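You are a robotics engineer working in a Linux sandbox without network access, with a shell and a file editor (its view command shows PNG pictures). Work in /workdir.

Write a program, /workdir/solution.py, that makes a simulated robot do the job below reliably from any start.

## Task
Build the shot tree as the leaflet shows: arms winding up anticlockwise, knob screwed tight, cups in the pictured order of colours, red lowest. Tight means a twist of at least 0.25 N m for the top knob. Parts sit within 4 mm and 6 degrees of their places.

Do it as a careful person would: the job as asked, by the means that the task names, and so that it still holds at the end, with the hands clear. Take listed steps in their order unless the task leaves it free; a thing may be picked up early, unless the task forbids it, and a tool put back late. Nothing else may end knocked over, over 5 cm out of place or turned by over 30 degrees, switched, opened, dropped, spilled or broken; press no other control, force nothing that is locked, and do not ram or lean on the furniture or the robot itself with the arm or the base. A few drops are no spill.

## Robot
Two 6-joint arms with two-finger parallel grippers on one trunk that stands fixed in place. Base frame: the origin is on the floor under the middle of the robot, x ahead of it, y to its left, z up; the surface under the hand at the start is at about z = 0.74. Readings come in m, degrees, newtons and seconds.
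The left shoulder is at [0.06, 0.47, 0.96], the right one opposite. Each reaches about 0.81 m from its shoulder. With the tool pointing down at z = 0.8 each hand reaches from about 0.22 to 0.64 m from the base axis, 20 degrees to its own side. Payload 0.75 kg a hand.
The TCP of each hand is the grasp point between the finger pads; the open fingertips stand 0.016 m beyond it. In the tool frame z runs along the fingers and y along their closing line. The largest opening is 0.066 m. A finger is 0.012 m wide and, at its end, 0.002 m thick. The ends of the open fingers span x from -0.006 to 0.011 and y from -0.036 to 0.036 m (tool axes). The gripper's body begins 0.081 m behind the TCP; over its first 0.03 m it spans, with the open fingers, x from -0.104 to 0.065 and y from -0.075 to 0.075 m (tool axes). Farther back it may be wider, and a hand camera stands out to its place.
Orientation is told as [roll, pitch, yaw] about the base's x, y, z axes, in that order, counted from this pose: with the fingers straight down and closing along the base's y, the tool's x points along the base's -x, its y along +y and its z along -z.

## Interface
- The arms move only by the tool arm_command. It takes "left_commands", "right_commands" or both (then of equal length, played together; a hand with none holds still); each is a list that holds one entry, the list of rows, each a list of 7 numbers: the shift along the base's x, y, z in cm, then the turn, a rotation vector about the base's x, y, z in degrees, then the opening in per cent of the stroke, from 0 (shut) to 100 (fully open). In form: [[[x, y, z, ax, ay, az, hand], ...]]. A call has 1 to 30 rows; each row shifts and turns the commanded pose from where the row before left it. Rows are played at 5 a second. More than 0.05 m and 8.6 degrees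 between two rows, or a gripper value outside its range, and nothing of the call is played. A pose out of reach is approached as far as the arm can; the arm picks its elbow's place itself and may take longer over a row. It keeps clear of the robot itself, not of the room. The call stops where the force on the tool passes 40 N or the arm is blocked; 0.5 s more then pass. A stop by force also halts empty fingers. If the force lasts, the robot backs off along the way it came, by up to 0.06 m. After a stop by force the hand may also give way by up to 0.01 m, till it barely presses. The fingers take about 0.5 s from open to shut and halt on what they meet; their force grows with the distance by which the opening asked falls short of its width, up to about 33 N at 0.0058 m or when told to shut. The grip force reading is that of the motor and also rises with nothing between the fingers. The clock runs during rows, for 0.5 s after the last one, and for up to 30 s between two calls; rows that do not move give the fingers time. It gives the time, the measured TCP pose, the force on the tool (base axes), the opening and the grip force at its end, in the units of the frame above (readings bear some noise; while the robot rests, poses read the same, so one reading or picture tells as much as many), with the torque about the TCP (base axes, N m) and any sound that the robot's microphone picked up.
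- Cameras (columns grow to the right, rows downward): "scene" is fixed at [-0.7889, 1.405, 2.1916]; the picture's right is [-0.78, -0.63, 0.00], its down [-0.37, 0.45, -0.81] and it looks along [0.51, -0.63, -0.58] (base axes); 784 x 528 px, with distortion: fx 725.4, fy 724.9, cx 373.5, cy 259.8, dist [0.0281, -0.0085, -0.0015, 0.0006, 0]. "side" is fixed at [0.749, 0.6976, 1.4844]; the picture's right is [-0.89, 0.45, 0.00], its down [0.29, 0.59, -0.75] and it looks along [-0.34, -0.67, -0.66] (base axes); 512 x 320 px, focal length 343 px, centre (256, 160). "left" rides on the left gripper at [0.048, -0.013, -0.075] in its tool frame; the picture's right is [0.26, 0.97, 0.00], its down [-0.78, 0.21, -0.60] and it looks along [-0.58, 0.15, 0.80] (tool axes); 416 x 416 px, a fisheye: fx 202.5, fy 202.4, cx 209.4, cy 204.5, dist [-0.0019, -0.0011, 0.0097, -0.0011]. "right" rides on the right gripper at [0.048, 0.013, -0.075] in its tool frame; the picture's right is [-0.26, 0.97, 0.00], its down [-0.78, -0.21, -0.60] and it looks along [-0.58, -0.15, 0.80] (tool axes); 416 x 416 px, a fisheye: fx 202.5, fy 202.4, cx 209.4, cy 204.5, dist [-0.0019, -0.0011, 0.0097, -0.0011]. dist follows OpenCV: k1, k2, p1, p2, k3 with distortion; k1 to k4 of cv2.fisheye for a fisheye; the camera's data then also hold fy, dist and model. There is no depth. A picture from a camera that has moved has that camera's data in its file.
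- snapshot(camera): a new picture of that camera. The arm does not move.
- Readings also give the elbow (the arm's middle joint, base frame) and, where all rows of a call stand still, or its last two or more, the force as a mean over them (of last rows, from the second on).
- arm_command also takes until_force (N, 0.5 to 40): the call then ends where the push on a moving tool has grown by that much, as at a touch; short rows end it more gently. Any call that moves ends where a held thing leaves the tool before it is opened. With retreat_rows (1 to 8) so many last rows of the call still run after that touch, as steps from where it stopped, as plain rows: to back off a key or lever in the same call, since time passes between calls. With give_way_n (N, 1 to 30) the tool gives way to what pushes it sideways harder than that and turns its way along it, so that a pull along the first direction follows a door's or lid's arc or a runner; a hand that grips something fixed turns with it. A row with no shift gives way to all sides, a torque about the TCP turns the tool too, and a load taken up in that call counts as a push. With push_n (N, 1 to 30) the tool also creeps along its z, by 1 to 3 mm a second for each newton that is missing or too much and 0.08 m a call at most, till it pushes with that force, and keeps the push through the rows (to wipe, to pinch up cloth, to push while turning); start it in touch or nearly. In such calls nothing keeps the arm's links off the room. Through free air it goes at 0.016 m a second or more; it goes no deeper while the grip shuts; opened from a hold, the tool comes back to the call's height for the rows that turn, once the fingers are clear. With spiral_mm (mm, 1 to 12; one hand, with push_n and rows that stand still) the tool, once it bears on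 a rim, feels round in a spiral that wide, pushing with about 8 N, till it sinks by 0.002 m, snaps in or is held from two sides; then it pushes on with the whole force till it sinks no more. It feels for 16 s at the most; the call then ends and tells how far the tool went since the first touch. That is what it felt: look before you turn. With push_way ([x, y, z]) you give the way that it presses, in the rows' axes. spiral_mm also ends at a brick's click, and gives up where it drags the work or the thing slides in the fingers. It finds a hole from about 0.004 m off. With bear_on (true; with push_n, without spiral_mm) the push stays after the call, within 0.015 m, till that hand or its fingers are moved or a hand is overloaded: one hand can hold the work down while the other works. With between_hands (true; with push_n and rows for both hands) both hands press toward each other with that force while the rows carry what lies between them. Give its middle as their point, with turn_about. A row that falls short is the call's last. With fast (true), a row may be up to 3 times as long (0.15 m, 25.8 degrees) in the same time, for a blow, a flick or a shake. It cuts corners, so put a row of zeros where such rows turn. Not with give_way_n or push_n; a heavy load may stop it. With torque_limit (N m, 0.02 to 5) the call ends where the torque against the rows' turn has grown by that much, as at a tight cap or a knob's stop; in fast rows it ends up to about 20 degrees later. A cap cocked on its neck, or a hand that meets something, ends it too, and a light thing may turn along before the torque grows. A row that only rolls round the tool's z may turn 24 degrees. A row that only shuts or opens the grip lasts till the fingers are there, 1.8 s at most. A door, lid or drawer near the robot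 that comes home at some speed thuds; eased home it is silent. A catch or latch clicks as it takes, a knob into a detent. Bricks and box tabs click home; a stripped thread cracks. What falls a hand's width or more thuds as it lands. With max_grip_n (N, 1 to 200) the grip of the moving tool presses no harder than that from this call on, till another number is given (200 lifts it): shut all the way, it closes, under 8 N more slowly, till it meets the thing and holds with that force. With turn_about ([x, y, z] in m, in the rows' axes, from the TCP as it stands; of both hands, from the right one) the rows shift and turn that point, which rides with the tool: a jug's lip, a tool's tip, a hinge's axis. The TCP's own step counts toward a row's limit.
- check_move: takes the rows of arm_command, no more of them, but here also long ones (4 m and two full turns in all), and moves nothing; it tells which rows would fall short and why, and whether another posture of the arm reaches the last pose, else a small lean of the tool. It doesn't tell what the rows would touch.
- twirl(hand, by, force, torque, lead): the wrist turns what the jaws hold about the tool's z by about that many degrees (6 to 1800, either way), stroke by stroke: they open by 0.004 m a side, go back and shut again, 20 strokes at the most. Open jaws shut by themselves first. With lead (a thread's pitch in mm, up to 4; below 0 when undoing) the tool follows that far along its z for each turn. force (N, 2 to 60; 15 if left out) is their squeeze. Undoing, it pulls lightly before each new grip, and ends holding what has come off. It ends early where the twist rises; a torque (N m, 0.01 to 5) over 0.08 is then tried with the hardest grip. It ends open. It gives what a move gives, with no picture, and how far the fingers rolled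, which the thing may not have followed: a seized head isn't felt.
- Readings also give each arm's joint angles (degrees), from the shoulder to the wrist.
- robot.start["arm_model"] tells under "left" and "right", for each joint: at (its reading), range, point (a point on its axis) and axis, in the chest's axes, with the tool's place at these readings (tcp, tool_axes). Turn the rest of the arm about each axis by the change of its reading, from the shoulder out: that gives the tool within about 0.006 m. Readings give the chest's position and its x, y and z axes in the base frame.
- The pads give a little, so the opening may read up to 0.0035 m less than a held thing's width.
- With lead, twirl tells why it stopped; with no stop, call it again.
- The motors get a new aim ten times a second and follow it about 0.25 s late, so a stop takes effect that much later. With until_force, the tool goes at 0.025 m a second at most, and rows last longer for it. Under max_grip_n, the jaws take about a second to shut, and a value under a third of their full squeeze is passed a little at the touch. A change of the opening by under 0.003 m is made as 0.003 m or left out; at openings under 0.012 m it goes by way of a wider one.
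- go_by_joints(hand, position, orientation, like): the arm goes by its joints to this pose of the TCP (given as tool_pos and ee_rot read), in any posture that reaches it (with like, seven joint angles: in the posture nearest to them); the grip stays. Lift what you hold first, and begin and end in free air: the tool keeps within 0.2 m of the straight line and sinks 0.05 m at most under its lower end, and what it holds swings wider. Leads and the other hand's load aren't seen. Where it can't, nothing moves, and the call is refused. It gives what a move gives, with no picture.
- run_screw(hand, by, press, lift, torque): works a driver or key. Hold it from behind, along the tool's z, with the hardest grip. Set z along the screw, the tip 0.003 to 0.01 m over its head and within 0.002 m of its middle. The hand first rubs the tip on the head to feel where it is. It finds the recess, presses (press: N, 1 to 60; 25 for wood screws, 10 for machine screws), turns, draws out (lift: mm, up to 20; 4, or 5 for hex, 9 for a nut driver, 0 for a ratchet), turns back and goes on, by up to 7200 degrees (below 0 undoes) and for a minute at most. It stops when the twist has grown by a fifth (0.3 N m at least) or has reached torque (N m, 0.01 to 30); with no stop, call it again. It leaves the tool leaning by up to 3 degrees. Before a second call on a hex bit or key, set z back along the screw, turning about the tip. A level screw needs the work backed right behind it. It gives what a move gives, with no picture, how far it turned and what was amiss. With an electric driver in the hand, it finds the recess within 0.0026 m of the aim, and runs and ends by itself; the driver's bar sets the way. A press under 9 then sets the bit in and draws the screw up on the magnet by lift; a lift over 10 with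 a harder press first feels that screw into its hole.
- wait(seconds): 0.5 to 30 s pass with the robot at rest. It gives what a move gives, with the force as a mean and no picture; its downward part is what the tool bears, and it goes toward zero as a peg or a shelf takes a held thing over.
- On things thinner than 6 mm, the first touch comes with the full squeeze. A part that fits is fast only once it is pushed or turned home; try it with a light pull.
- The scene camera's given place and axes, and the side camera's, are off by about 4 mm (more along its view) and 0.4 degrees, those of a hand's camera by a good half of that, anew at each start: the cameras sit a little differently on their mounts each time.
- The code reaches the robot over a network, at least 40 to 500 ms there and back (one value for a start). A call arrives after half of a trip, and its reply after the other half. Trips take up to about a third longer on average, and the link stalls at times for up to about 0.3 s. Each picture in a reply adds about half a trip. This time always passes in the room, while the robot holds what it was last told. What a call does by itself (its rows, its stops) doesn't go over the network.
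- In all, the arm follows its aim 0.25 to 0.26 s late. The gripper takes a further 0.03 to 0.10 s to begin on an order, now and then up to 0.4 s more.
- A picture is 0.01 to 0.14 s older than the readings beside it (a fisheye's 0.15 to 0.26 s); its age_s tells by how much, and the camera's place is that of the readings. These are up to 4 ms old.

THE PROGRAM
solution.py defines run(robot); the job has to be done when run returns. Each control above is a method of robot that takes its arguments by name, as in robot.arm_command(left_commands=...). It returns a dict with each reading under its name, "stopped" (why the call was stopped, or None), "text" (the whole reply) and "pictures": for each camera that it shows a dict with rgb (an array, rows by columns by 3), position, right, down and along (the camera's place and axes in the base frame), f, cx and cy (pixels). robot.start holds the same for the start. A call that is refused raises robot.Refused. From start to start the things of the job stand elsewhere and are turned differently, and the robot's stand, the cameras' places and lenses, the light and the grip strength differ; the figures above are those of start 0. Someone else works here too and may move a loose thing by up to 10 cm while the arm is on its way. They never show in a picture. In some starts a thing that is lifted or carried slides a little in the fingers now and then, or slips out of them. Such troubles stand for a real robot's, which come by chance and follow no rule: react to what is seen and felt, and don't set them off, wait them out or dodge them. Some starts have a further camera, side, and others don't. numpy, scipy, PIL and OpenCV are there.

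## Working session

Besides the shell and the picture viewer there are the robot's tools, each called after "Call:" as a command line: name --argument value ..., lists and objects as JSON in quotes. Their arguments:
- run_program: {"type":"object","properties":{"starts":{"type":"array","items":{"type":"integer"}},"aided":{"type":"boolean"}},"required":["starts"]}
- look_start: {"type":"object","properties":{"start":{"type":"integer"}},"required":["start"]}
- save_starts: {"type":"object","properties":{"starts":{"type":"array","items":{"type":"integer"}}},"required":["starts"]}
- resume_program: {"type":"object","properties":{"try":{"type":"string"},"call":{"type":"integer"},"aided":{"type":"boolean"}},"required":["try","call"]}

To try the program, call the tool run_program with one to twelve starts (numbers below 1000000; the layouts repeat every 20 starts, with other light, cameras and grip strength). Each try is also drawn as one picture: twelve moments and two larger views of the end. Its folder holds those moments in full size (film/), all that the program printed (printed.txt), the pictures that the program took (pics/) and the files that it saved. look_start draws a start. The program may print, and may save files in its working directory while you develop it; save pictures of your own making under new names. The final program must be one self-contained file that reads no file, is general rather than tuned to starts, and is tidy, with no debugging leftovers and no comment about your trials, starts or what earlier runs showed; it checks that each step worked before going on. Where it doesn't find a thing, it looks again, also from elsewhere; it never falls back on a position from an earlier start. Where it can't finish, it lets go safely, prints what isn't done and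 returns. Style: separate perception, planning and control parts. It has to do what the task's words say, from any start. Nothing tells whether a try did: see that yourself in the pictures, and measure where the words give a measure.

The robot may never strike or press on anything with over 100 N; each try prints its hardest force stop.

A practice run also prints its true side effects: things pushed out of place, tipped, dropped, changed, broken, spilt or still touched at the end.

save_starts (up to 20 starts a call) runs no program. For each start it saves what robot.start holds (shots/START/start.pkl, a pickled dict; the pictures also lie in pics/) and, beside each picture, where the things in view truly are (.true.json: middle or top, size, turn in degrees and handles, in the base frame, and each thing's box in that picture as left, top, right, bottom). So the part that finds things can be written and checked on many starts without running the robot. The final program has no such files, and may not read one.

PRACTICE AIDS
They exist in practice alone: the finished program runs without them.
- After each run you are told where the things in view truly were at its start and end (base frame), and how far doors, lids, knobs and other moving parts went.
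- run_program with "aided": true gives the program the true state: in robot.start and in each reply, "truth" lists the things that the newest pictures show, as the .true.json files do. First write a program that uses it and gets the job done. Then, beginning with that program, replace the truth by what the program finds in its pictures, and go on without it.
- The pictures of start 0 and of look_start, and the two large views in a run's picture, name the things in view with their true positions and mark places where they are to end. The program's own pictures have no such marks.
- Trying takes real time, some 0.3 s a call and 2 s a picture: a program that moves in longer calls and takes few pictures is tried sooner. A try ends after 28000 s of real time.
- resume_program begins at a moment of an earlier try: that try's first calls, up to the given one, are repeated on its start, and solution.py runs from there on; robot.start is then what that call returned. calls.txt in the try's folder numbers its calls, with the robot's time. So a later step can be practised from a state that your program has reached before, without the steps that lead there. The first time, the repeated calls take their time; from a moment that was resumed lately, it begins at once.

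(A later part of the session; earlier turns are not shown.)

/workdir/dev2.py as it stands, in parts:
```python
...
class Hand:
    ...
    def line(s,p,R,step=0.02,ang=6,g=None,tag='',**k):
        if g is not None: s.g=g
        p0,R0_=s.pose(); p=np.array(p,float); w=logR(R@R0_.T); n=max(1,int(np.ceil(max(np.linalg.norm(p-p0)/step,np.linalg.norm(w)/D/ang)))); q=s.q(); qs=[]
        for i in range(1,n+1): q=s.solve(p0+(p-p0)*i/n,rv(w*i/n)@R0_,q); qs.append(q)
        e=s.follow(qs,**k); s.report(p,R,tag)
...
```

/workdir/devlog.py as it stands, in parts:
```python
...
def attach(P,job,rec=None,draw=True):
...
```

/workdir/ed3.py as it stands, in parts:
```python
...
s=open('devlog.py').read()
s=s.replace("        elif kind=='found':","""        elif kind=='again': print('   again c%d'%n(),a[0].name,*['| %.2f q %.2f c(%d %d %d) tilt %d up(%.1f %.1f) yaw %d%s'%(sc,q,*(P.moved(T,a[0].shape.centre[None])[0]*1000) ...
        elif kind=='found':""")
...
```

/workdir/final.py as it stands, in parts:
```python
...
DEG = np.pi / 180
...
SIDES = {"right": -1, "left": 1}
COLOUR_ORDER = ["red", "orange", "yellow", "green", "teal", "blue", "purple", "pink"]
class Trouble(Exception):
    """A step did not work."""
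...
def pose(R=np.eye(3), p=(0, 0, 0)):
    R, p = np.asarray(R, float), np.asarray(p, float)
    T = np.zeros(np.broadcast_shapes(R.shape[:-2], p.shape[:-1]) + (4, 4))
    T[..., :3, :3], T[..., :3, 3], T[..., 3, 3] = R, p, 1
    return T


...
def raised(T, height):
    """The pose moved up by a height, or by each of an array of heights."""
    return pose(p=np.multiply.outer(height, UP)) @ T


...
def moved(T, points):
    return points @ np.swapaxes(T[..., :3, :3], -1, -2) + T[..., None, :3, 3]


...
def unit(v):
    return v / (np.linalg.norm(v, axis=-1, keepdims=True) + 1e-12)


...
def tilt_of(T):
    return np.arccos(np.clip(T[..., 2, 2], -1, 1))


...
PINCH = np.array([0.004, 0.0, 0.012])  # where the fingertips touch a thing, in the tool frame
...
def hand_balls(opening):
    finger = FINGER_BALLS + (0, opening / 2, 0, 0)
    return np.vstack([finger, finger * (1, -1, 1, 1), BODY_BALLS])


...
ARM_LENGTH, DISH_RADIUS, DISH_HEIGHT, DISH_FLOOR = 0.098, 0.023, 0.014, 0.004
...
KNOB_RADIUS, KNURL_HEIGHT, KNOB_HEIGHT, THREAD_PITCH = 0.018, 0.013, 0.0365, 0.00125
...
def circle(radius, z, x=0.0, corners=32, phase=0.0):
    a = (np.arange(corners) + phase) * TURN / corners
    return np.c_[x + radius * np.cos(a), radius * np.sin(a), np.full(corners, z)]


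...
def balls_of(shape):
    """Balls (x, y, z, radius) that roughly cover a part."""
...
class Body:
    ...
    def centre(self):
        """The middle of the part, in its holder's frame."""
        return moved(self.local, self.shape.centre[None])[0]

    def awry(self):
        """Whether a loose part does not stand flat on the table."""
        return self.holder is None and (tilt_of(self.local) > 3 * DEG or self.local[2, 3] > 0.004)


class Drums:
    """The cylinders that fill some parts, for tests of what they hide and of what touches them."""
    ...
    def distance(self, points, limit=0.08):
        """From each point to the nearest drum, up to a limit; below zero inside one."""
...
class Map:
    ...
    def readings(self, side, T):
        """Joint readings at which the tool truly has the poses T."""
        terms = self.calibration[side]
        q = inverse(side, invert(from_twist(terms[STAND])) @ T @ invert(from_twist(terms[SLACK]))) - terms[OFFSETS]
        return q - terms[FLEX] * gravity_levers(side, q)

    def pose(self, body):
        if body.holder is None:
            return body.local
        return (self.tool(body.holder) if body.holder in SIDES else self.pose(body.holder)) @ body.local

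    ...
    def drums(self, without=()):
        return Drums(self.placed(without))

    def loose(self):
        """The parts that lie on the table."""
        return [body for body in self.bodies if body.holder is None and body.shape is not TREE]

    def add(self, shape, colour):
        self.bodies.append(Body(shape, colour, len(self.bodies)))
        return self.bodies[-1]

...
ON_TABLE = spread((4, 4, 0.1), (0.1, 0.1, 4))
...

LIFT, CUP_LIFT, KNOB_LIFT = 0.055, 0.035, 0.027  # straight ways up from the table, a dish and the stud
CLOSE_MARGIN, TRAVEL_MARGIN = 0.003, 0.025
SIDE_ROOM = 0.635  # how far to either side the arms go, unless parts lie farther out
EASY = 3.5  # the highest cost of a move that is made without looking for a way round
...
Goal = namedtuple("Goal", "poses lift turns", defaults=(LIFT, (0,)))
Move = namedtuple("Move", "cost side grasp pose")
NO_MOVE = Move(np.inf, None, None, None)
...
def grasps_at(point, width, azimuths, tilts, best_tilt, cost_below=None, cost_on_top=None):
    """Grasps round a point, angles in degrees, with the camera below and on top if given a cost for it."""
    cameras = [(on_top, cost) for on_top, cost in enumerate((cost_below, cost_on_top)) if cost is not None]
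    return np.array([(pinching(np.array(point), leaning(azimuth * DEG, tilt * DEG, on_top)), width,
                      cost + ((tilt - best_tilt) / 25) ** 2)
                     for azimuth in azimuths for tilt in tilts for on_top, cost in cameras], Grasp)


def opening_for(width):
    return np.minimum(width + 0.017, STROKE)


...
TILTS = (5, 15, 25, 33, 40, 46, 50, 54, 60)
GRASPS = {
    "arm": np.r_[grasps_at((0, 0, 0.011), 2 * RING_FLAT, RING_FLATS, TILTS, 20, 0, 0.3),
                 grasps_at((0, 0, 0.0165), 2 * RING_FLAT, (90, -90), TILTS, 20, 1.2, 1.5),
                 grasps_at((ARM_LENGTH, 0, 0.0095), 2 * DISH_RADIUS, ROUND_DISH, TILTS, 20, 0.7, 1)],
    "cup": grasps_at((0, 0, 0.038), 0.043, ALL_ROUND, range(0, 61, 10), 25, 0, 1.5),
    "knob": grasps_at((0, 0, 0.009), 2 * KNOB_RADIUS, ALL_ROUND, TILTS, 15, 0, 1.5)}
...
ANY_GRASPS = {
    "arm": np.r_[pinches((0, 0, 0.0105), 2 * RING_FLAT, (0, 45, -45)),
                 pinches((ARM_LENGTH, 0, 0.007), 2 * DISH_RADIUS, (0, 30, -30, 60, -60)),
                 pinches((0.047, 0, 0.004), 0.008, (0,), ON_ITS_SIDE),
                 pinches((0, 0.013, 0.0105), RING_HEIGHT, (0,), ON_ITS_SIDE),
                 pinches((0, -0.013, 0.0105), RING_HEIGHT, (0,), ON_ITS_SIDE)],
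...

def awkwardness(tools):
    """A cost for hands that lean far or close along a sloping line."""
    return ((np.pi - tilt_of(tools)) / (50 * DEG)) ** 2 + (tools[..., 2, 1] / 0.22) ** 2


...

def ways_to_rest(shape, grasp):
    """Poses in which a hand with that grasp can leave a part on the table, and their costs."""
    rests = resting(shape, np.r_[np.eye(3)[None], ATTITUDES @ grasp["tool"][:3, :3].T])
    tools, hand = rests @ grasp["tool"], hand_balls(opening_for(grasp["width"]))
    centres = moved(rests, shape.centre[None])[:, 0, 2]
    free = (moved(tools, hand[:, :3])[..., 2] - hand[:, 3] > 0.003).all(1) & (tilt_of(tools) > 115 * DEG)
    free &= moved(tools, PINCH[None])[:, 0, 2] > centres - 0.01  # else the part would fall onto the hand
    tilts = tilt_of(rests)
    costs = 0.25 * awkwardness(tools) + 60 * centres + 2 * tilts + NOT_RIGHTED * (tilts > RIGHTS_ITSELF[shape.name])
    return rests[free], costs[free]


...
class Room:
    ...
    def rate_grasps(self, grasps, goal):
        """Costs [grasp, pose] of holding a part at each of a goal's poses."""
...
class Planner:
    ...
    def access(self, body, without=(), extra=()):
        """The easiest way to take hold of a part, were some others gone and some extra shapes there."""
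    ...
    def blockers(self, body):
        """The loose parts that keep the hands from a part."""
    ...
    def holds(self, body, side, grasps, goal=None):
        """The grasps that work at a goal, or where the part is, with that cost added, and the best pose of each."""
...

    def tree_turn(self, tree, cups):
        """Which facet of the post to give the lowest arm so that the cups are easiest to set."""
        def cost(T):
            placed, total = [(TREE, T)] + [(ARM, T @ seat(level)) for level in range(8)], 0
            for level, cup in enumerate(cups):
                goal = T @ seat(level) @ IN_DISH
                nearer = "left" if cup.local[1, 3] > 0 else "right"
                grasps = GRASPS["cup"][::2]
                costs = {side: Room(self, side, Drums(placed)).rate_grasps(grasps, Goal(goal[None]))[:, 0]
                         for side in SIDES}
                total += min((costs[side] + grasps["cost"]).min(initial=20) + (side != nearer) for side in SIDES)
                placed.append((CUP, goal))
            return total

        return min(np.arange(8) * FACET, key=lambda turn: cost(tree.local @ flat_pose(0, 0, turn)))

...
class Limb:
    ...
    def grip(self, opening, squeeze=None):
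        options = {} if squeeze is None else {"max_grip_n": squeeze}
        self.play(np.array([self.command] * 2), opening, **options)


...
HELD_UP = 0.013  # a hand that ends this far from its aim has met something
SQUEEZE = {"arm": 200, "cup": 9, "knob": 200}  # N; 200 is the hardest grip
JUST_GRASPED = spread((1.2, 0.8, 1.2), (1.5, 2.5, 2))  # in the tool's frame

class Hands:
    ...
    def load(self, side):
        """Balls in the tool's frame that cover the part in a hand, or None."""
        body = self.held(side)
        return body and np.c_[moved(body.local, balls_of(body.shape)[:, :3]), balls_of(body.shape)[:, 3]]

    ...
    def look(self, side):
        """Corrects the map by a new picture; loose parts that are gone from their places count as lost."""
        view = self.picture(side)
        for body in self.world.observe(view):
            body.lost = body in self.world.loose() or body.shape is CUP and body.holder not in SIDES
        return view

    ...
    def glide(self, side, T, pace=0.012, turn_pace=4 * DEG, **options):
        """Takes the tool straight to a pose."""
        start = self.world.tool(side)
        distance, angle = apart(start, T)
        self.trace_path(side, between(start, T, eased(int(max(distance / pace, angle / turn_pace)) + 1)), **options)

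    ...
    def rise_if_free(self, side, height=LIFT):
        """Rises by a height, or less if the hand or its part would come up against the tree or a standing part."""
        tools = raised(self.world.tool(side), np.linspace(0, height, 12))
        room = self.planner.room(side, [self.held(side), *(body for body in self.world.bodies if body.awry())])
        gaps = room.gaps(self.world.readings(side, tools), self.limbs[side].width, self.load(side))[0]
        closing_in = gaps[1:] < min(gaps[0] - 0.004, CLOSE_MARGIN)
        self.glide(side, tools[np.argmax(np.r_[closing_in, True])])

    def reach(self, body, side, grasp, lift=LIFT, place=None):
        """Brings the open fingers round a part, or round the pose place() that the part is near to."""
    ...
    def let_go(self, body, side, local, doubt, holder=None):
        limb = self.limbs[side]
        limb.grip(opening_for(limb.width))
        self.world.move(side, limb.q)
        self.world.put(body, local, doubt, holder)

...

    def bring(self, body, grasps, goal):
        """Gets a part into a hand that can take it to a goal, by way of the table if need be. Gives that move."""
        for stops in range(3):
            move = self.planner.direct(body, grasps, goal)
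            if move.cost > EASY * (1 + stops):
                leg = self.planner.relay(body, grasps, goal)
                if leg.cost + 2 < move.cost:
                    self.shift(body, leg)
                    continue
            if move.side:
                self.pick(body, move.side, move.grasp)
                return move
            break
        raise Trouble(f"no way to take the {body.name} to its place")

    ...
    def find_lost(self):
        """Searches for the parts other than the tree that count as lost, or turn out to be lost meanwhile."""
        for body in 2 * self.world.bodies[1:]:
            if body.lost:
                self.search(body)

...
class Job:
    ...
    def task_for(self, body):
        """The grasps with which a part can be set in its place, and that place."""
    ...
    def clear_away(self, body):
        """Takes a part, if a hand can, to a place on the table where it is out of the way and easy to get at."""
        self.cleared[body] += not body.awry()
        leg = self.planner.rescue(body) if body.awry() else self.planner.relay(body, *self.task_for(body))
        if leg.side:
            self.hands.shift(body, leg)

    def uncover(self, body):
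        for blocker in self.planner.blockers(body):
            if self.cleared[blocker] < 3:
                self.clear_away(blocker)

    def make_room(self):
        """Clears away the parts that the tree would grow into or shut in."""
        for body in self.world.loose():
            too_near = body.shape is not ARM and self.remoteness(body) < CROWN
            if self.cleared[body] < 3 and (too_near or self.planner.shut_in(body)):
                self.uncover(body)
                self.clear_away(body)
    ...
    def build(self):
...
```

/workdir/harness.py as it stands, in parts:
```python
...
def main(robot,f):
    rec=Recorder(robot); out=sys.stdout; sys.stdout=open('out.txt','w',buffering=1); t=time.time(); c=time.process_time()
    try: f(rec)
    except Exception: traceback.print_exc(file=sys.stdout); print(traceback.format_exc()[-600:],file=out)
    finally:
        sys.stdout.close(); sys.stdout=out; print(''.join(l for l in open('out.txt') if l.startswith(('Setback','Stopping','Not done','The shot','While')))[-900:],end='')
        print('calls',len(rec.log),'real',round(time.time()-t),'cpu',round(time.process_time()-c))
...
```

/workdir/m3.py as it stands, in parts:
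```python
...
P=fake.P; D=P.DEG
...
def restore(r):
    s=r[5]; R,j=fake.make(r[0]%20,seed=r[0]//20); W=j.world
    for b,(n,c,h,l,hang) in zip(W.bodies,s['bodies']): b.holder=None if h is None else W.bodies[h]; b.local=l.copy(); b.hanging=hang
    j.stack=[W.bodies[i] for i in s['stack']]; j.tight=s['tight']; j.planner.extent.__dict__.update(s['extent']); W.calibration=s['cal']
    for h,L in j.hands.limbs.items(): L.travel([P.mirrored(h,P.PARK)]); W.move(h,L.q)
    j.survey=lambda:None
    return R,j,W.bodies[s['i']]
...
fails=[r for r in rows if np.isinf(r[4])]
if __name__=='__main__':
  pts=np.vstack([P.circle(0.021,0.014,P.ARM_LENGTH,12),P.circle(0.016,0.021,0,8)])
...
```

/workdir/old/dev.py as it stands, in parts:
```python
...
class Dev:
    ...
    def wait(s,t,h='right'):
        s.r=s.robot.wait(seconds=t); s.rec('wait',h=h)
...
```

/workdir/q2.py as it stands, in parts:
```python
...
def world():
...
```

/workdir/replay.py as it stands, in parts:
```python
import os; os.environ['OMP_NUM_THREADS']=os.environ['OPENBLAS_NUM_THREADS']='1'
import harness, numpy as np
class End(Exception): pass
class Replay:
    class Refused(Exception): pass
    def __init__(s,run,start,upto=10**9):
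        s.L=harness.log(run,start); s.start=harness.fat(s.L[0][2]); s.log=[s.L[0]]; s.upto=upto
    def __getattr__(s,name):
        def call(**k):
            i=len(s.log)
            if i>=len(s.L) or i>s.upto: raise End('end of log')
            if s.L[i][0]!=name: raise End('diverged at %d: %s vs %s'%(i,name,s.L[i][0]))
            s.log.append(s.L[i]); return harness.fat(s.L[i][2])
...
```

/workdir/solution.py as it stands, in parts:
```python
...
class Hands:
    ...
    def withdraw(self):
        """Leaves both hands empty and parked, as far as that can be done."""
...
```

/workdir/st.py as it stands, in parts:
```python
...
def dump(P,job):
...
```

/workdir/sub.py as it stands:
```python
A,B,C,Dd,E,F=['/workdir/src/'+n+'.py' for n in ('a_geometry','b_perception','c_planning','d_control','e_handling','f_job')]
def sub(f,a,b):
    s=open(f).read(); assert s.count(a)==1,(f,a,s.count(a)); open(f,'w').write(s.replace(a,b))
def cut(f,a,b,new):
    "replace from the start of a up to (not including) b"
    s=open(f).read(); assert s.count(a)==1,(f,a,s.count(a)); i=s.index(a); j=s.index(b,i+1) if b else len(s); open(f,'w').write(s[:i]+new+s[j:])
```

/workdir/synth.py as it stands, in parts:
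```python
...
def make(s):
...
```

```bash
cd /workdir; cat > ed9.py <<'EOF'
from sub import *
sub(C,'''LIFT, CUP_LIFT, KNOB_LIFT = 0.055, 0.035, 0.027  # straight ways up from the table, a dish and the stud
''','''LIFT, CUP_LIFT, KNOB_LIFT = 0.055, 0.035, 0.027  # straight ways up from the table, a dish and the stud
LOW_LIFT = 0.025  # for a hand that has little room over it
''')
cut(C,'def awkwardness(tools):','def ways_to_rest','''def edge_grasps(point, width):
    """Grasps from all sides that take a part at a point or somewhat short of it, and so reach farther."""
    grasps = grasps_at(point, width, np.arange(0, 360, 7.5), (*TILTS[:-1], 57, 60, 63), 20, 0, 0.3)
    short = np.repeat([0, 0.004, 0.008, 0.011], len(grasps))
    grasps = np.tile(grasps, 4)
    grasps["tool"][:, :2, 3] -= short[:, None] * unit(grasps["tool"][:, :2, 2])
    grasps["cost"] += (short / 0.008) ** 2
    return grasps


EDGE_GRASPS = {"arm": np.r_[edge_grasps((0, 0, 0.0165), 0.038), edge_grasps((ARM_LENGTH, 0, 0.0105), 2 * DISH_RADIUS)],
               "cup": edge_grasps((0, 0, 0.044), 0.043), "knob": edge_grasps((0, 0, 0.009), 2 * KNOB_RADIUS)}


def awkwardness(tools):
    """A cost for hands that lean far or close along a sloping line."""
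    return ((np.pi - tilt_of(tools)) / (50 * DEG)) ** 2 + (tools[..., 2, 1] / 0.22) ** 2


def fitting(shape, T, grasps):
    """The grasps that a hand coming straight down can take on a part that lies in the pose T."""
    part = Drums([(shape, T)])

    def fits(grasp):
        hand, tools = hand_balls(opening_for(grasp["width"])), raised(T @ grasp["tool"], np.linspace(0, LIFT, 8))
        return tilt_of(tools[0]) > 105 * DEG and (part.distance(moved(tools, hand[:, :3])) > hand[:, 3]).all()

    return grasps[[fits(grasp) for grasp in grasps]]


def grasps_for(shape, T):
    """Of all grasps, those that suit a part that lies in the pose T."""
    grasps = ANY_GRASPS[shape.name].copy()
    grasps["cost"] = awkwardness(T @ grasps["tool"])
    return fitting(shape, T, grasps[grasps["cost"] < 9])


''')
sub(C,'''    def tree_turn(self, tree, cups):''','''    def tug(self, body):
        """The best straight slide over the table that takes a part, pinched at its edge, to where it can be lifted."""
        shape, T, best = body.shape, self.world.pose(body), NO_MOVE
        balls, lifting = balls_of(shape), GRASPS[shape.name]
        lengths, headings = np.arange(1, 8) * 0.014, circle(1, 0, corners=16)
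        poses = pose(p=np.multiply.outer(lengths, headings).reshape(-1, 3)) @ T
        rooms = {side: self.room(side, [body]) for side in SIDES}
        gaps = (self.world.drums([body]).distance(moved(np.r_[T[None], poses], balls[:, :3])) - balls[:, 3]).min(1)
        scraping = np.where(gaps[1:] > min(gaps[0], CLOSE_MARGIN), 0, np.inf)
        onward = np.min([(room.rate_grasps(lifting, Goal(poses)) + lifting["cost"][:, None]).min(0)
                         for room in rooms.values()], 0) + 10 * np.repeat(lengths, len(headings))
        for side, room in rooms.items():
            grasps = self.holds(body, side, EDGE_GRASPS[shape.name], Goal(T[None], LOW_LIFT))[0]
            for grasp in fitting(shape, T, grasps[np.argsort(grasps["cost"])])[:40]:
                steps = (room.rate_grasps(grasp[None], Goal(poses, LOW_LIFT))[0] + scraping).reshape(len(lengths), -1)
                costs = grasp["cost"] + np.maximum.accumulate(steps).ravel() + onward
                if costs.min() < best.cost:
                    best = Move(costs.min(), side, grasp, poses[costs.argmin()])
        return best

    def tree_turn(self, tree, cups):''')
sub(E,'''    def bring(self, body, grasps, goal):''','''    def tug(self, body, move):
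        """Slides a part over the table, lightly pinched, and looks where it has got to."""
        _, side, grasp, T = move
        limb = self.limbs[side]
        self.reach(body, side, grasp, LOW_LIFT)
        limb.grip(0, LIGHT_SQUEEZE)
        trace("step", "tug", limb.width, self.world.pose(body)[:2, 3] * 1000, T[:2, 3] * 1000)
        body.lost = True
        if limb.width < 0.6 * grasp["width"]:
            raise Trouble(f"missed the {body.name}")
        self.glide(side, raised(T, 0.002) @ grasp["tool"], pace=0.006, touching=True)
        self.let_go(body, side, T, 2 * ON_TABLE)
        self.rise_if_free(side, LOW_LIFT)
        self.look(side)
        body.lost |= not body.seen
        self.find_lost()

    def bring(self, body, grasps, goal):''')
sub(E,'''SQUEEZE = {"arm": 200, "cup": 9, "knob": 200}  # N; 200 is the hardest grip
''','''LIGHT_SQUEEZE, FULL_SQUEEZE = 9, 200  # N
SQUEEZE = {"arm": FULL_SQUEEZE, "cup": LIGHT_SQUEEZE, "knob": FULL_SQUEEZE}
''')
sub(F,'''    def uncover(self, body):
        for blocker in self.planner.blockers(body):
            if self.cleared[blocker] < 3:
                self.clear_away(blocker)
''','''    def uncover(self, body):
        """Gives the hands a way to a part: clears away what blocks it, or else slides it out from where it is."""
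        for blocker in self.planner.blockers(body):
            if self.cleared[blocker] < 3:
                self.clear_away(blocker)
        if not body.awry() and self.planner.access(body).side is None:
            move = self.planner.tug(body)
            trace("step", "tug?", move.cost)
            if move.side:
                self.hands.tug(body, move)
''')
EOF
PYTHONPATH=. python3 ed9.py; cat > m6.py <<'EOF'
from m3 import *
res={}
for r in fails[int(sys.argv[1])::int(sys.argv[2])]:
    R,j,b=restore(r); W=j.world; t=time.process_time(); out=[]
    def trace(kind,*a):
        if kind=='step':
            if a[0]=='tug?': out.append('tug%.1f'%a[1])
            elif a[0]=='TROUBLE': out.append('!!%s!!'%a[1])
    P.trace=trace
    try:
        j.uncover(b); j.hands.bring(b,*j.task_for(b)) if len(j.stack)==8 or r[2]=='arm' else j.clear_away(b); ok=True
    except P.Trouble as e: ok=False; out.append(str(e))
    k=(r[2],'far' if np.isinf(r[5]['free']) else 'tree'); res.setdefault(k,[]).append(ok)
    if not ok and out[0]!='tuginf' or not ok and k[1]=='tree': print(r[:4],k,'d %.3f near %.3f'%(r[5]['d'],r[5]['near']),out,'%.1fs'%(time.process_time()-t))
for k,v in res.items(): print(k,sum(v),len(v))
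EOF
(timeout 560 python3 m6.py 0 2 > m6a.txt 2>&1 &) ; timeout 560 python3 m6.py 1 2; sleep 15; cat m6a.txt
```

```text
(21, 14, 'cup', 8) ('cup', 'tree') d 0.744 near 0.184 ['tuginf', 'no way to take the orange cup to its place'] 1.3s
(32, 20, 'cup', 8) ('cup', 'tree') d 0.743 near 0.210 ['tuginf', 'no way to take the blue cup to its place'] 1.2s
(46, 9, 'arm', 7) ('arm', 'tree') d 0.757 near 0.202 ['tug6.8', 'no free way for the right arm'] 8.3s
(47, 12, 'knob', 8) ('knob', 'tree') d 0.661 near 0.150 ['tuginf', 'no way to take the knob to its place'] 2.2s
(61, 12, 'cup', 8) ('cup', 'far') d 0.753 near 0.187 ['tug9.0', 'no free way for the left arm'] 7.3s
(51, 1, 'arm', 0) ('arm', 'far') d 0.783 near 0.210 ['tug11.5', 'no way to take the arm to its place'] 2.9s
(52, 20, 'cup', 8) ('cup', 'tree') d 0.723 near 0.184 ['tuginf', 'no way to take the blue cup to its place'] 1.3s
(52, 20, 'cup', 8) ('cup', 'tree') d 0.713 near 0.168 ['tuginf', 'no way to take the blue cup to its place'] 1.4s
(55, 20, 'cup', 8) ('cup', 'tree') d 0.749 near 0.178 ['tug16.3', 'no free way for the left arm'] 7.5s
(55, 20, 'cup', 8) ('cup', 'tree') d 0.725 near 0.160 ['tuginf', 'no way to take the pink cup to its place'] 1.4s
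(55, 20, 'cup', 8) ('cup', 'tree') d 0.727 near 0.160 ['tuginf', 'no way to take the pink cup to its place'] 1.3s
(57, 9, 'arm', 7) ('arm', 'tree') d 0.725 near 0.171 ['tuginf', 'no way to take the arm to its place'] 1.9s
(57, 9, 'arm', 7) ('arm', 'tree') d 0.781 near 0.233 ['tuginf', 'no way to take the arm to its place'] 1.4s
('arm', 'far') 28 56
('cup', 'far') 8 20
('cup', 'tree') 14 21
('arm', 'tree') 9 12
('knob', 'tree') 3 4
('knob', 'far') 3 3
```

```bash
cd /workdir; sleep 45; cat m6a.txt; cat > m7.py <<'EOF'
"state of a failed try at a call, pickled"
import replay,harness,sys,pickle,numpy as np
run,start,upto=map(int,sys.argv[1:4])
P=harness.load(root='/workdir/old/src_%03d'%run); R=replay.Replay(run,start,upto); j=P.Job(R); P.print=lambda *a:None
try: j.build()
except replay.End as e: print(e,len(R.log))
W=j.world; ix=W.bodies.index
S=dict(mounts=W.mounts,cal=W.calibration,posture=W.posture,doubt=W.doubt,extent=j.planner.extent.__dict__,active=j.hands.active,
 bodies=[(b.shape.name,b.colour,b.holder if b.holder is None or b.holder in P.SIDES else ix(b.holder),b.local,b.hanging,b.lost) for b in W.bodies],stack=[ix(b) for b in j.stack],tight=j.tight,
 limbs={s:(l.command,l.opening) for s,l in j.hands.limbs.items()})
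pickle.dump(S,open('states/at_%d_%d.pkl'%(start,upto),'wb')); print([b.name for b in W.bodies if b.lost],len(j.stack))
EOF
grep -n "^c2[4-6][0-9]\|again" runs/043_start1217/out.txt | head -20;  grep -n "^c[4-7][0-9] \|again" runs/043_start1211/out.txt | head -20; sed -n 245,262p runs/043_start1217/calls.txt | cut -c1-100
```

```text
(21, 14, 'cup', 8) ('cup', 'tree') d 0.681 near 0.121 ['tug5.0', 'no free way for the left arm'] 8.8s
(21, 14, 'cup', 8) ('cup', 'tree') d 0.717 near 0.149 ['tuginf', 'no way to take the orange cup to its place'] 1.6s
(26, 9, 'arm', 7) ('arm', 'tree') d 0.763 near 0.202 ['tug6.9', 'no free way for the right arm'] 8.0s
(35, 19, 'cup', 8) ('cup', 'tree') d 0.698 near 0.133 ['tuginf', 'no way to take the pink cup to its place'] 1.8s
(61, 12, 'cup', 8) ('cup', 'far') d 0.754 near 0.189 ['tug7.8', 'no free way for the left arm'] 7.4s
(52, 20, 'cup', 8) ('cup', 'tree') d 0.742 near 0.203 ['tuginf', 'no way to take the blue cup to its place'] 1.1s
('arm', 'far') 19 50
('arm', 'tree') 11 12
('cup', 'tree') 20 24
('cup', 'far') 10 23
('knob', 'tree') 3 3
('knob', 'far') 4 4
300:   again c242 arm | 1.27 q 1.00 c(657 70 7) tilt 0 up(-0.0 0.0) yaw 34 | 1.27 q 1.00 c(657 70 7) tilt 0 up(-0.0 0.0) yaw 34 | 1.11 q 0.89 c(657 70 9) tilt 176 up(-0.1 0.0) yaw 34
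301:c242 ===== arm 7 on the post
302:c242 clear away arm False 4.4529 0.0
303:c242 reach arm left tilt 33 below az -90 cost 3.0
307:c245 TROUBLE the arm is not where it was
309:c245 search arm
315:   again c250 arm | 1.28 q 0.98 c(629 4 7) tilt 1 up(-0.0 0.0) yaw 32 | 1.23 q 0.97 c(629 4 8) tilt 3 up(-0.0 0.1) yaw 32 | 1.14 q 0.88 c(631 5 0) tilt 179 up(0.0 -0.0) yaw 29
316:c250 ===== arm 7 on the post
317:c250 clear away arm False inf None
318:c250 relay inf 0.92
319:c250 reach arm left tilt 33 below az -135 cost 0.3
331:c259 put down arm left [ 0.33 -0.12  0.  ]
340:c269 reach arm right tilt 34 top az 0 cost 0.5
10:c43 tree [ 520.8  -113.83] 134.7001
11:c43 ===== arm 1 on the post
12:c43 clear away arm False 5.3063 0.0
13:c43 reach arm right tilt 40 top az 120 dish cost 2.5
16:c46 TROUBLE the arm is not where it was
18:c46 search arm
23:   again c52 arm | 1.27 q 1.00 c(756 -92 7) tilt 0 up(-0.0 -0.0) yaw -82 | 1.27 q 1.00 c(756 -91 7) tilt 1 up(-0.0 -0.0) yaw -82 | 1.20 q 0.91 c(756 -91 8) tilt 1 up(-0.0 0.0) yaw 90
24:c52 ===== arm 1 on the post
25:c52 clear away arm False inf None
26:c52 reach arm right tilt 30 top az -135 cost 0.5
34:c59 thread 0
43:c66 threaded? 0 [  0.08  -0.12 189.41   0.09  -0.05  -0.04]
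46:c68 seat 0.1385 -0.0015 0.356
49:c70 seat 0.076 -0.0004 0.3524
51:c72 released at 0.1095 0.076
52:c72 ===== arm 2 on the post
53:c72 clear away arm False inf None
54:c72 reach arm right tilt 30 top az 180 cost 0.5
62:c78 thread 1
245 447.3 s snapshot
246 450.1 s arm_command
247 450.2 s snapshot
248 455.1 s arm_command
249 460.1 s arm_command
250 460.2 s snapshot
251 469.2 s arm_command
252 474.4 s arm_command
253 474.4 s snapshot
254 476.6 s arm_command
255 476.6 s snapshot
256 477.9 s arm_command
257 478.0 s snapshot
258 479.3 s arm_command
259 481.4 s arm_command
260 481.4 s snapshot
261 488.9 s arm_command
262 490.4 s arm_command
```

```bash
cd /workdir; sed -n 272,316p runs/043_start1217/out.txt | cut -c1-170; (python3 m7.py 43 1211 52 &) ; python3 m7.py 43 1217 250
```

```text
c225 straight? 2 0.0 2.3749
c225 straight? 3 0.5783 0.6278
c225 straight? 4 0.2437 0.6221
c225 straight? 5 -0.0 2.0881
c225 ===== arm 7 on the post
c225 relay inf 2.9156
c225 reach arm left tilt 33 below az -45 cost 0.7
   travel c226 r [-0.07  0.55 -1.29  0.43  1.14 -0.16]
   travel c227 l [ 0.08 -0.15  0.39 -0.23 -0.11  0.2 ]
   look c228  n 2
   path c229 l at [615.52  61.16  25.39] err [0.21 0.37 2.18] [-0.26 -0.28  0.07] F [ 3.8 -3.8 -1. ] T [0.01 0.03 0.01] w 52.4
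   look c230  n 2
   align [0.31 2.57 0.34]
   path c231 l at [613.21  60.86  23.18] err [-2.09  0.06 -0.01] [ 0.19  0.33 -0.35] F [-1.2  1.7 -0.2] T [ 0.    0.01 -0.01] w 52.4
   look c232  n 2
   align [1.8  0.25 0.46]
   path c233 l at [615.29  60.6   23.86] err [-0.01 -0.2   0.66] [-0.25 -0.18  0.08] F [ 2.6 -1.  -0.3] T [0.   0.04 0.03] w 52.4
   look c234  n 2
   align [0.22 0.52 0.34]
   grip 0.0354 0.036
c236 TROUBLE the arm slipped out of the left hand
Setback: the arm slipped out of the left hand
c237 search arm
   travel c238 l [-0.12 -0.68  1.66  0.09 -0.75 -0.06]
   look c239 tre:0.16/1.00/1 n 8 LOST arm
   travel c240 l [ 0.08  0.5  -0.09  0.02 -0.01 -0.12]
   travel c241 r [-0.08  0.73 -1.59  0.22  1.27 -0.34]
   look c242 tre:0.45/0.96/0 n 9 LOST arm
   again c242 arm | 1.27 q 1.00 c(657 70 7) tilt 0 up(-0.0 0.0) yaw 34 | 1.27 q 1.00 c(657 70 7) tilt 0 up(-0.0 0.0) yaw 34 | 1.11 q 0.89 c(657 70 9) tilt 176 up(-0.1 0.0
c242 ===== arm 7 on the post
c242 clear away arm False 4.4529 0.0
c242 reach arm left tilt 33 below az -90 cost 3.0
   travel c243 r [-0.05  0.51 -0.52 -0.11  0.12  0.04]
   travel c244 l [-0.1   0.42 -1.13  0.21  0.8  -0.16]
   look c245 tre:0.18/0.70/11 arm:1.00/0.07/1 n 2 LOST arm
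c245 TROUBLE the arm is not where it was
Setback: the arm is not where it was
c245 search arm
   travel c246 l [ 0.09  0.43  0.29 -0.   -0.18  0.17]
   look c247 tre:0.19/1.00/2 n 8 LOST arm
   travel c248 l [-0.42 -0.1  -0.06  0.06  0.05 -0.31]
   travel c249 r [ 0.08  0.12 -0.33  0.12 -0.09 -0.05]
   look c250 tre:0.43/0.94/1 n 9 LOST arm
   again c250 arm | 1.28 q 0.98 c(629 4 7) tilt 1 up(-0.0 0.0) yaw 32 | 1.23 q 0.97 c(629 4 8) tilt 3 up(-0.0 0.1) yaw 32 | 1.14 q 0.88 c(631 5 0) tilt 179 up(0.0 -0.0) y
c250 ===== arm 7 on the post
end of log 53
[] 0
end of log 251
[] 6
```

```bash
cd /workdir; cat > rs.py <<'EOF'
import pickle,numpy as np
def restore(P,j,name):
    S=pickle.load(open('/workdir/states/%s.pkl'%name,'rb')); W=j.world; W.bodies.clear()
    W.mounts,W.calibration,W.posture,W.doubt=S['mounts'],S['cal'],S['posture'],S['doubt']; j.planner.extent.__dict__.update(S['extent']); j.hands.active=S['active']
    for n,c,*_ in S['bodies']: W.add(getattr(P,n.upper()),c)
    for b,(n,c,h,l,hang,lost) in zip(W.bodies,S['bodies']): b.holder=W.bodies[h] if isinstance(h,int) else h; b.local=l; b.hanging=hang; b.lost=lost
    j.tree,j.knob=W.bodies[0],W.bodies[-1]; j.arms=[b for b in W.bodies if b.shape is P.ARM]; j.cups=sorted((b for b in W.bodies if b.shape is P.CUP),key=lambda b:P.COLOUR_ORDER.index(b.colour))
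    j.stack=[W.bodies[i] for i in S['stack']]; j.tight=S['tight']; j.survey=lambda:None
    return S
if __name__=='__main__':
    import fake; P=fake.P; D=P.DEG
    for name in ('at_1211_52','at_1217_250'):
        R,j=fake.make(0); restore(P,j,name); W=j.world
        for b in W.loose():
            if j.planner.access(b).side is None:
                m=j.planner.tug(b); print(name,b.name,b.centre(),m.cost,m.side)
                if m.side: T=m.grasp['tool']; print(P.moved(T,P.PINCH[None])*1000,'tilt',180-P.tilt_of(T)/D,'az',np.arctan2(T[1,2],T[0,2])/D,T[2,0],(m.pose-b.local)[:2,3],W.readings(m.side,b.local@T)/D)
EOF
python3 rs.py
```

```text
at_1211_52 arm [ 0.76 -0.09  0.01] inf None
at_1217_250 arm [0.63 0.   0.01] 9.101467457383016 left
[[ 0.52  3.97 16.5 ]] tilt 54.0 az -97.5 -0.8090169943749475 [0.  0.1] [-37.58  65.59  53.74 -64.8   23.42  81.99]
```

```bash
cd /workdir; cat > dev_tug.py <<'EOF'
"from 043_start1217 call 250"
import os; os.environ['OMP_NUM_THREADS']=os.environ['OPENBLAS_NUM_THREADS']='1'
import sys; sys.path.insert(0,'/workdir')
import harness, devlog, cv2, numpy as np, rs
cv2.setNumThreads(1)
P=harness.load()
def job(robot):
    pics={s:robot.snapshot(camera=s)['pictures'][s] for s in P.SIDES}
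    robot.start=dict(robot.wait(seconds=0.5),pictures=pics)
    j=P.Job(robot); S=rs.restore(P,j,'at_1217_250')
    for s,l in j.hands.limbs.items(): l.command,l.opening=S['limbs'][s]
    devlog.attach(P,j,robot)
    to_do=j.to_do; j.to_do=lambda:[s for s in to_do() if s[0].startswith('arm')]; j.inspect=lambda:[]
    j.build(); j.hands.withdraw(); print('The shot',[n for n,_ in j.to_do()])
def run(robot): harness.main(robot,job)
EOF
cp -r src old/src_044; cp dev_tug.py solution.py
```

```text
(no output)
```

Call:
resume_program --try "043_start1217" --call 250

```text
start 1217: the program ran to its end; ended at 717 s after 154 calls; force stops 1, the hardest at 40 N; side effects: none; picture: runs/044_start1217/film.png
truly, at the start (base frame, m): tree arm middle [0.305, 0.285, 0.75], turned -85.0 degrees; red shot cup middle [0.539, -0.325, 0.768], turned 71.0 degrees; tree arm middle [0.292, -0.219, 0.75], turned -84.0 degrees; orange shot cup middle [0.393, 0.364, 0.768], turned -179.0 degrees; tree arm middle [0.659, 0.075, 0.75], turned 20.0 degrees; yellow shot cup middle [0.287, -0.343, 0.768], turned 159.0 degrees; tree arm middle [0.421, -0.254, 0.75], turned -63.0 degrees; green shot cup middle [0.529, 0.42, 0.768], turned 132.0 degrees; tree arm middle [0.668, 0.251, 0.75], turned 91.0 degrees; teal shot cup middle [0.561, -0.413, 0.768], turned 106.0 degrees; tree arm middle [0.313, -0.033, 0.75], turned 60.0 degrees; blue shot cup middle [0.407, 0.163, 0.768], turned 104.0 degrees; tree arm middle [0.508, 0.222, 0.75], turned 112.0 degrees; purple shot cup middle [0.411, -0.388, 0.768], turned -138.0 degrees; tree arm middle [0.63, -0.162, 0.75], turned -101.0 degrees; pink shot cup middle [0.645, 0.398, 0.768], turned -107.0 degrees
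truly, at the end (base frame, m): tree arm middle [0.466, -0.062, 0.868], turned -90.0 degrees; red shot cup middle [0.539, -0.325, 0.768], turned 71.0 degrees; tree arm middle [0.43, -0.047, 0.847], turned -134.0 degrees; orange shot cup middle [0.393, 0.364, 0.768], turned -179.0 degrees; tree arm middle [0.517, -0.01, 0.91], turned 0.0 degrees; yellow shot cup middle [0.287, -0.343, 0.768], turned 159.0 degrees; tree arm middle [0.414, -0.01, 0.826], turned -180.0 degrees; green shot cup middle [0.529, 0.42, 0.768], turned 132.0 degrees; tree arm middle [0.502, 0.027, 0.931], turned 45.0 degrees; teal shot cup middle [0.561, -0.413, 0.768], turned 106.0 degrees; tree arm middle [0.466, 0.041, 0.785], turned 90.0 degrees; blue shot cup middle [0.407, 0.163, 0.768], turned 104.0 degrees; tree arm middle [0.429, 0.026, 0.805], turned 135.0 degrees; purple shot cup middle [0.411, -0.388, 0.768], turned -138.0 degrees; tree arm middle [0.502, -0.046, 0.889], turned -45.0 degrees; pink shot cup middle [0.645, 0.398, 0.768], turned -107.0 degrees
Setback: the right arm was stopped: stopped in row 14 (right hand): the force on the tool passed its limit at 40 N (the readings are from after the stop); the commanded pose is now the measured one
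The shot []
calls 155 real 220 cpu 22
```

```bash
cd /workdir; cp final.py solution.py; grep -v "^   look\|^   align" runs/044_start1217/out.txt | cut -c1-190 | head -120
```

```text
c3 ===== arm 7 on the post
c3 tug? 9.1015
c3 reach arm left tilt 54 below az -98 cost 5.1
   travel c5 r [ 41.47  87.27 -93.89   1.55  -4.84  -5.84]
   travel c6 l [ 0.03 -0.14  0.26 -0.37 -0.19  0.25]
   path c8 l at [583.37 -13.32  25.98] err [-0.34  0.42 -0.83] [-0.08  0.19  0.07] F [-1.4 -0.4  0.9] T [ 0.04 -0.1   0.07] w 54.7
c10 tug 0.0359 [588.73 -23.79] [587.38  75.23]
   path c11 l at [580.43  85.3   26.57] err [-2.1  -0.2  -2.22] [-0.25  0.13 -0.07] F [ 0.1 -0.8  2.6] T [ 0.01 -0.09  0.07] w 35.9
   path c13 l at [578.62  86.39  50.72] err [-1.35  0.69 -0.33] [ 0.08  0.14 -0.03] F [-2.6  0.5 -0.5] T [-0.06  0.01  0.  ] w 52.9
c14 clear away arm False 1.2322 0.0
c14 reach arm left tilt 25 below az -45 cost 0.1
   travel c15 l [ 0.03  0.02 -0.17 -0.12  0.    0.16]
   path c17 l at [585.45  73.75  22.72] err [ 1.41 -0.44 -0.95] [-0.02 -0.07 -0.04] F [0.  0.9 0.3] T [-0.08 -0.1  -0.05] w 52.9
   path c19 l at [584.18  73.77  21.4 ] err [ 0.1  -0.58 -2.3 ] [ 0.1  -0.02  0.17] F [-0.2  0.4 -1.3] T [-0.04 -0.06 -0.01] w 52.9
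   path c21 l at [581.3   75.77  19.6 ] err [-2.78  1.34 -4.13] [0.27 0.29 0.11] F [ 6.4 -6.3 -1.8] T [0.05 0.1  0.04] w 52.9
   path c23 l at [582.76  75.05  22.77] err [-1.28  0.56 -0.98] [ 0.16  0.16 -0.03] F [ 4.  -3.2 -1.9] T [0.1  0.06 0.03] w 52.9
   grip 0.0354 0.036
   path c26 l at [582.76  76.82  75.41] err [ 0.4   1.13 -1.43] [ 0.06  0.02 -0.26] F [ 4.4 -3.9 -1.9] T [ 0.06  0.11 -0.02] w 35.4
c26 put down arm left [0.3  0.29 0.  ]
   travel c29 l [-0.12 -0.21 -1.    0.6   1.3  -1.15]
   path c31 l at [303.59 296.17  27.69] err [0.02 0.1  2.08] [-0.12  0.24  0.07] F [ 0.8  0.3 -1.2] T [ 0.04  0.07 -0.04] w 35.4
   path c33 l at [303.73 296.76  21.53] err [0.14 0.66 0.87] [0.09 0.1  0.12] F [-0.8  0.6 -1.3] T [ 0.04 -0.05  0.06] w 35.4
   path c35 l at [303.39 296.56  75.61] err [-0.23  0.   -1.02] [0.03 0.47 0.  ] F [ 0.7 -0.3 -2.3] T [-0.01  0.12 -0.02] w 52.4
c36 reach arm left tilt 34 top az 0 cost 1.2
   travel c38 l [-0.25 -0.15 -0.18  1.34  0.07 -1.72]
   path c40 l at [299.28 304.64  19.69] err [0.14 0.5  0.98] [ 0.15 -0.01 -0.32] F [ 0.9  0.  -0.2] T [ 0.09 -0.01 -0.02] w 52.4
   grip 0.0354 0.036
   path c43 l at [300.18 304.47  74.79] err [ 1.25 -0.15  0.02] [-0.04  0.17 -0.03] F [-0.6 -0.2 -1.7] T [0.05 0.   0.03] w 35.4
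c43 thread 6
   travel c46 l [ 0.39  0.83 -1.09  0.08  1.15 -0.54]
   path c48 l at [465.31  -5.07 232.65] err [4.   2.95 9.05] [-0.58 -0.7   0.73] F [-4.1 10.6 -2.4] T [-0.03 -0.04  0.07] w 35.4
   path c50 l at [464.35  -7.1  223.42] err [ 2.71  0.77 -0.39] [ 0.16 -0.14  0.03] F [-3.7  9.3 -3.1] T [-0.06  0.    0.11] w 35.4
   path c52 l at [464.03  -7.11 221.69] err [ 2.22  0.71 -2.18] [-0.22 -0.52  0.16] F [ 2.5 -2.2  4.6] T [-0.01 -0.06  0.18] w 35.4
   path c54 l at [459.84  -6.85 217.95] err [-2.03  0.94 -5.95] [ 0.67  0.46 -0.44] F [-0.8  3.7 -3.5] T [0.02 0.1  0.1 ] w 35.4
   path c56 l at [459.86  -7.97 221.79] err [-2.09 -0.15 -2.08] [ 0.21  0.42 -0.12] F [-2.1  5.5 -3.3] T [0.03 0.08 0.1 ] w 35.4
   path c58 l at [462.26 -12.21 220.58] err [ 0.53 -4.36 11.72] [-0.68 -1.11 -0.67] F [ 0.1 -0.3  4.8] T [ 0.12 -0.04  0.04] w 35.4
c59 threaded? 0 [  0.78  -4.91 200.34  -0.69  -0.02  -0.43]
   path c60 l at [460.6  -14.62 236.57] err [-1.61 -2.32  5.87] [-0.32  0.02 -0.19] F [-2.6  5.2 -3.1] T [0.01 0.11 0.05] w 35.4
   path c61 l at [460.46 -12.   225.45] err [-0.98 -4.3   1.58] [-0.46 -0.33 -0.76] F [-1.   0.5 -1.4] T [-0.09 -0.07 -0.07] w 35.4
   path c63 l at [459.08  -9.02 217.16] err [-0.33 -1.05 -4.11] [ 0.11  0.2  -0.06] F [ 2.1 -4.  -1.1] T [-0.01  0.07 -0.01] w 35.4
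   path c65 l at [458.82  -7.31 219.43] err [-0.7   0.72 -1.76] [0.49 0.3  0.21] F [ 1.8 -2.3 -0.9] T [0.05 0.14 0.1 ] w 35.4
   path c67 l at [459.44  -7.66 220.16] err [-0.13  0.36 -1.01] [-0.16  0.09  0.13] F [ 0.1 -0.2 -2.8] T [-0.07  0.13 -0.04] w 35.4
   path c69 l at [459.2   -8.5  207.07] err [-0.29 -0.51  0.97] [ 0.1   0.09 -0.09] F [-1.9  5.7 -3.6] T [0.05 0.1  0.08] w 35.4
c70 threaded? 1 [ -0.59  -0.09 189.58   0.23   0.29  -0.22]
   path c71 l at [459.11  -8.17 198.89] err [-0.56 -0.08  7.69] [ 0.15 -0.32  0.05] F [-4.9  6.4  1.1] T [-0.01  0.02 -0.04] w 35.4
c72 seat 0.0218 0.0078 0.2487
   path c73 l at [459.49  -8.54 178.66] err [-0.15 -0.42  5.62] [-0.16 -0.37  0.01] F [-3.2  5.5  1.7] T [0.03 0.01 0.03] w 35.4
c74 seat 0.0019 0.0059 0.0764
   path c76 l at [458.91 -10.25 255.87] err [-0.41 -1.45  2.28] [ 0.16 -0.24 -0.36] F [-1.4  3.1 -1.3] T [-0.02 -0.07 -0.05] w 52.4
c76 released at 0.1614 0.0019
c76 straight? 0 0.0407 0.6986
c76 straight? 1 0.2108 0.7035
c76 straight? 2 0.3336 0.634
c76 straight? 3 -0.1211 0.6353
c76 straight? 4 0.2202 0.7019
c76 straight? 5 0.16 0.6335
c76 straight? 6 0.0 2.0881
c76 search red cup
   travel c78 l [-0.49  0.46 -1.08  0.17  0.92 -0.38]
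   travel c79 r [ 24.64  35.62 -72.47  -3.55  -3.56 -21.52]
   travel c81 r [ 28.42  22.3  -49.83  22.04  11.34  96.56]
   again c82 red cup
   travel c84 r [ 22.84  17.16 -39.23   8.73  24.59 140.11]
   again c85 red cup
   travel c87 r [  30.48   16.68  -21.35  -48.89  -11.31 -136.44]
   again c88 red cup
c89 TROUBLE the right arm was stopped: stopped in row 14 (right hand): the force on the tool passed its limit at 40 N (the readings are from after the stop); the commanded pose is now the me
Setback: the right arm was stopped: stopped in row 14 (right hand): the force on the tool passed its limit at 40 N (the readings are from after the stop); the commanded pose is now the measu
   path c90 r at [526.5   53.56 264.32] err [-0.55 -1.23 -8.21] [-0.48  0.16 -0.1 ] F [3.3 1.7 0.1] T [ 0.07 -0.04 -0.01] w 66.0
c90 search red cup
   travel c92 r [ 0.1  -0.72  1.18  0.12 -0.51 -0.02]
   travel c94 r [-0.13  0.21 -0.23  0.33  0.01 -0.32]
   again c95 red cup | 1.18 q 0.88 c(545 -322 29) tilt 0 up(-0.0 -0.0) yaw 0 | 1.18 q 0.88 c(545 -322 29) tilt 0 up(-0.0 -0.0) yaw 0 | 1.15 q 0.89 c(547 -322 29) tilt 5 up(0.1 0.0) yaw 3
   travel c96 r [ 0.04  0.29 -0.16  0.15  0.12  0.09]
   travel c98 r [ 0.03 -0.58  0.08 -0.12 -0.14 -0.06]
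   travel c100 r [-0.19  0.46 -0.41  0.2  -0.01 -0.22]
   again c101 red cup | 1.11 q 0.84 c(545 -323 29) tilt 0 up(-0.0 -0.0) yaw 2 | 1.10 q 0.84 c(545 -323 29) tilt 0 up(-0.0 -0.0) yaw 3 | 1.10 q 0.84 c(545 -323 29) tilt 0 up(-0.0 -0.0) yaw 3
c101 search teal cup
   travel c102 r [ 0.31 -0.29  0.67 -0.23 -0.33  0.31]
   travel c104 r [ 0.04  0.07  0.03  0.03 -0.09  0.02]
   again c105 teal cup | 1.20 q 0.90 c(568 -411 30) tilt 0 up(-0.0 -0.0) yaw 2 | 1.17 q 0.87 c(568 -411 30) tilt 2 up(0.0 -0.0) yaw 4 | 1.16 q 0.87 c(568 -411 30) tilt 0 up(-0.0 -0.0) yaw 10
   travel c106 r [ 0.04 -0.02  0.24 -0.   -0.11  0.24]
   travel c108 r [-0.11  0.08 -0.01 -0.11 -0.16 -0.26]
   travel c111 r [ 0.05  0.02 -0.04 -0.13  0.41  0.12]
   again c112 teal cup | 1.10 q 0.84 c(567 -411 30) tilt 0 up(-0.0 0.0) yaw 4 | 1.07 q 0.81 c(567 -411 29) tilt 0 up(-0.0 -0.0) yaw 5 | 1.07 q 0.81 c(567 -411 29) tilt 0 up(-0.0 -0.0) yaw 4
c112 ===== arm 8 on the post
c112 reach arm left tilt 34 top az -135 cost 0.8
   travel c114 r [-0.29  0.57 -0.42 -0.    0.14  0.01]
   travel c116 l [ 0.05 -0.2   0.42 -0.74 -0.61  0.59]
   path c118 l at [669.6  210.47  17.98] err [ 1.41  1.63 -0.68] [ 0.09 -0.16  0.29] F [ 4.3 -0.4 -1.4] T [-0.02  0.14 -0.04] w 52.7
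   path c120 l at [666.3  209.22  15.84] err [-1.9   0.38 -2.83] [-0.1   0.05 -0.21] F [ 0.   0.3 -0.4] T [ 0.01  0.02 -0.01] w 52.7
   path c122 l at [667.25 208.4   17.93] err [-0.93 -0.43 -0.74] [-0.03  0.21  0.05] F [ 2.8 -0.6 -0.5] T [ 0.02  0.14 -0.06] w 52.7
   grip 0.0354 0.036
   path c125 l at [668.2  208.55  70.93] err [ 0.61 -0.24 -2.  ] [ 0.11 -0.09  0.15] F [ 5.4 -1.4 -1.9] T [0.01 0.   0.02] w 35.4
c125 thread 7
   travel c127 l [ 0.07  0.46 -0.87  0.08  0.93 -0.13]
   path c129 l at [471.38   0.47 223.65] err [-0.79 -1.48  1.55] [-0.2  -0.11 -0.24] F [ 1.5 -1.8  0. ] T [-0.02  0.06  0.01] w 35.4
   path c131 l at [471.2    1.55 219.06] err [-1.08 -0.41 -3.12] [0.31 0.24 0.27] F [ 3.3 -2.9 -0.2] T [ 0.07  0.08 -0.03] w 35.4
   path c133 l at [471.95   1.44 219.59] err [-0.37 -0.56 -2.68] [0.13 0.08 0.26] F [ 6.4 -4.9  0. ] T [ 0.01  0.14 -0.07] w 35.4
   path c135 l at [470.82   1.02 223.78] err [-1.55 -1.03  1.51] [-0.11 -0.03 -0.36] F [ 4.  -4.   0.8] T [ 0.05  0.03 -0.04] w 35.4
   path c137 l at [473.73   2.47 214.99] err [1.34 0.46 7.59] [-0.17 -0.16 -0.22] F [-5.6  4.7 -2.9] T [-0.08  0.    0.1 ] w 35.4
c138 threaded? 0 [  0.27  -0.88 195.27  -0.24   0.15  -0.09]
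   path c139 l at [473.12   2.83 224.  ] err [-0.27  0.99 -0.17] [ 0.21  0.14 -0.25] F [ 0.6 -0.6 -1.3] T [-0.05  0.02  0.03] w 35.4
   path c140 l at [474.54   2.44 223.8 ] err [1.94 0.23 1.35] [-0.26 -0.16  0.03] F [ 3.5 -2.6  0.8] T [ 0.08  0.13 -0.05] w 35.4
   path c142 l at [474.27   2.54 222.73] err [1.7  0.34 0.36] [-0.02  0.06  0.29] F [-0.7 -0.1 -2.1] T [-0.11  0.02  0.02] w 35.4
   path c144 l at [473.87   2.37 222.55] err [1.3  0.13 0.1 ] [-0.03 -0.16  0.02] F [ 1.8 -1.4 -1.3] T [-0.03 -0.02  0.05] w 35.4
   path c146 l at [471.94   2.01 222.06] err [-0.66 -0.25 -0.46] [0.14 0.28 0.21] F [-2.3  1.1 -1.8] T [ 0.04  0.09 -0.06] w 35.4
   path c148 l at [472.66   2.09 212.17] err [ 0.1  -0.14  4.74] [-0.12 -0.07 -0.45] F [-4.9  5.1 -3.8] T [-0.09 -0.02  0.01] w 35.4
c149 threaded? 1 [ -0.36  -0.22 191.96  -0.08   0.14  -0.5 ]
   path c150 l at [472.38   1.66 198.72] err [ 0.06 -0.37  1.7 ] [-0.27 -0.29 -0.24] F [-1.7  0.1 -1.9] T [-0.03 -0.01  0.02] w 35.4
c151 seat -0.0002 0.0023 0.33
   path c153 l at [472.79   0.65 262.95] err [ 0.14 -0.97  7.53] [-0.47 -0.53 -0.26] F [-4.4  2.8 -2.1] T [-0.07 -0.03  0.06] w 52.4
c153 released at 0.1803 -0.0002
c153 straight? 0 -0.1845 0.6402
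c153 straight? 1 0.0125 0.6463
c153 straight? 2 0.3624 0.7302
c153 straight? 3 0.962 0.6379
c153 straight? 4 0.4971 0.6367
c153 straight? 5 0.5777 0.6344
c153 straight? 6 0.054 0.6364
```

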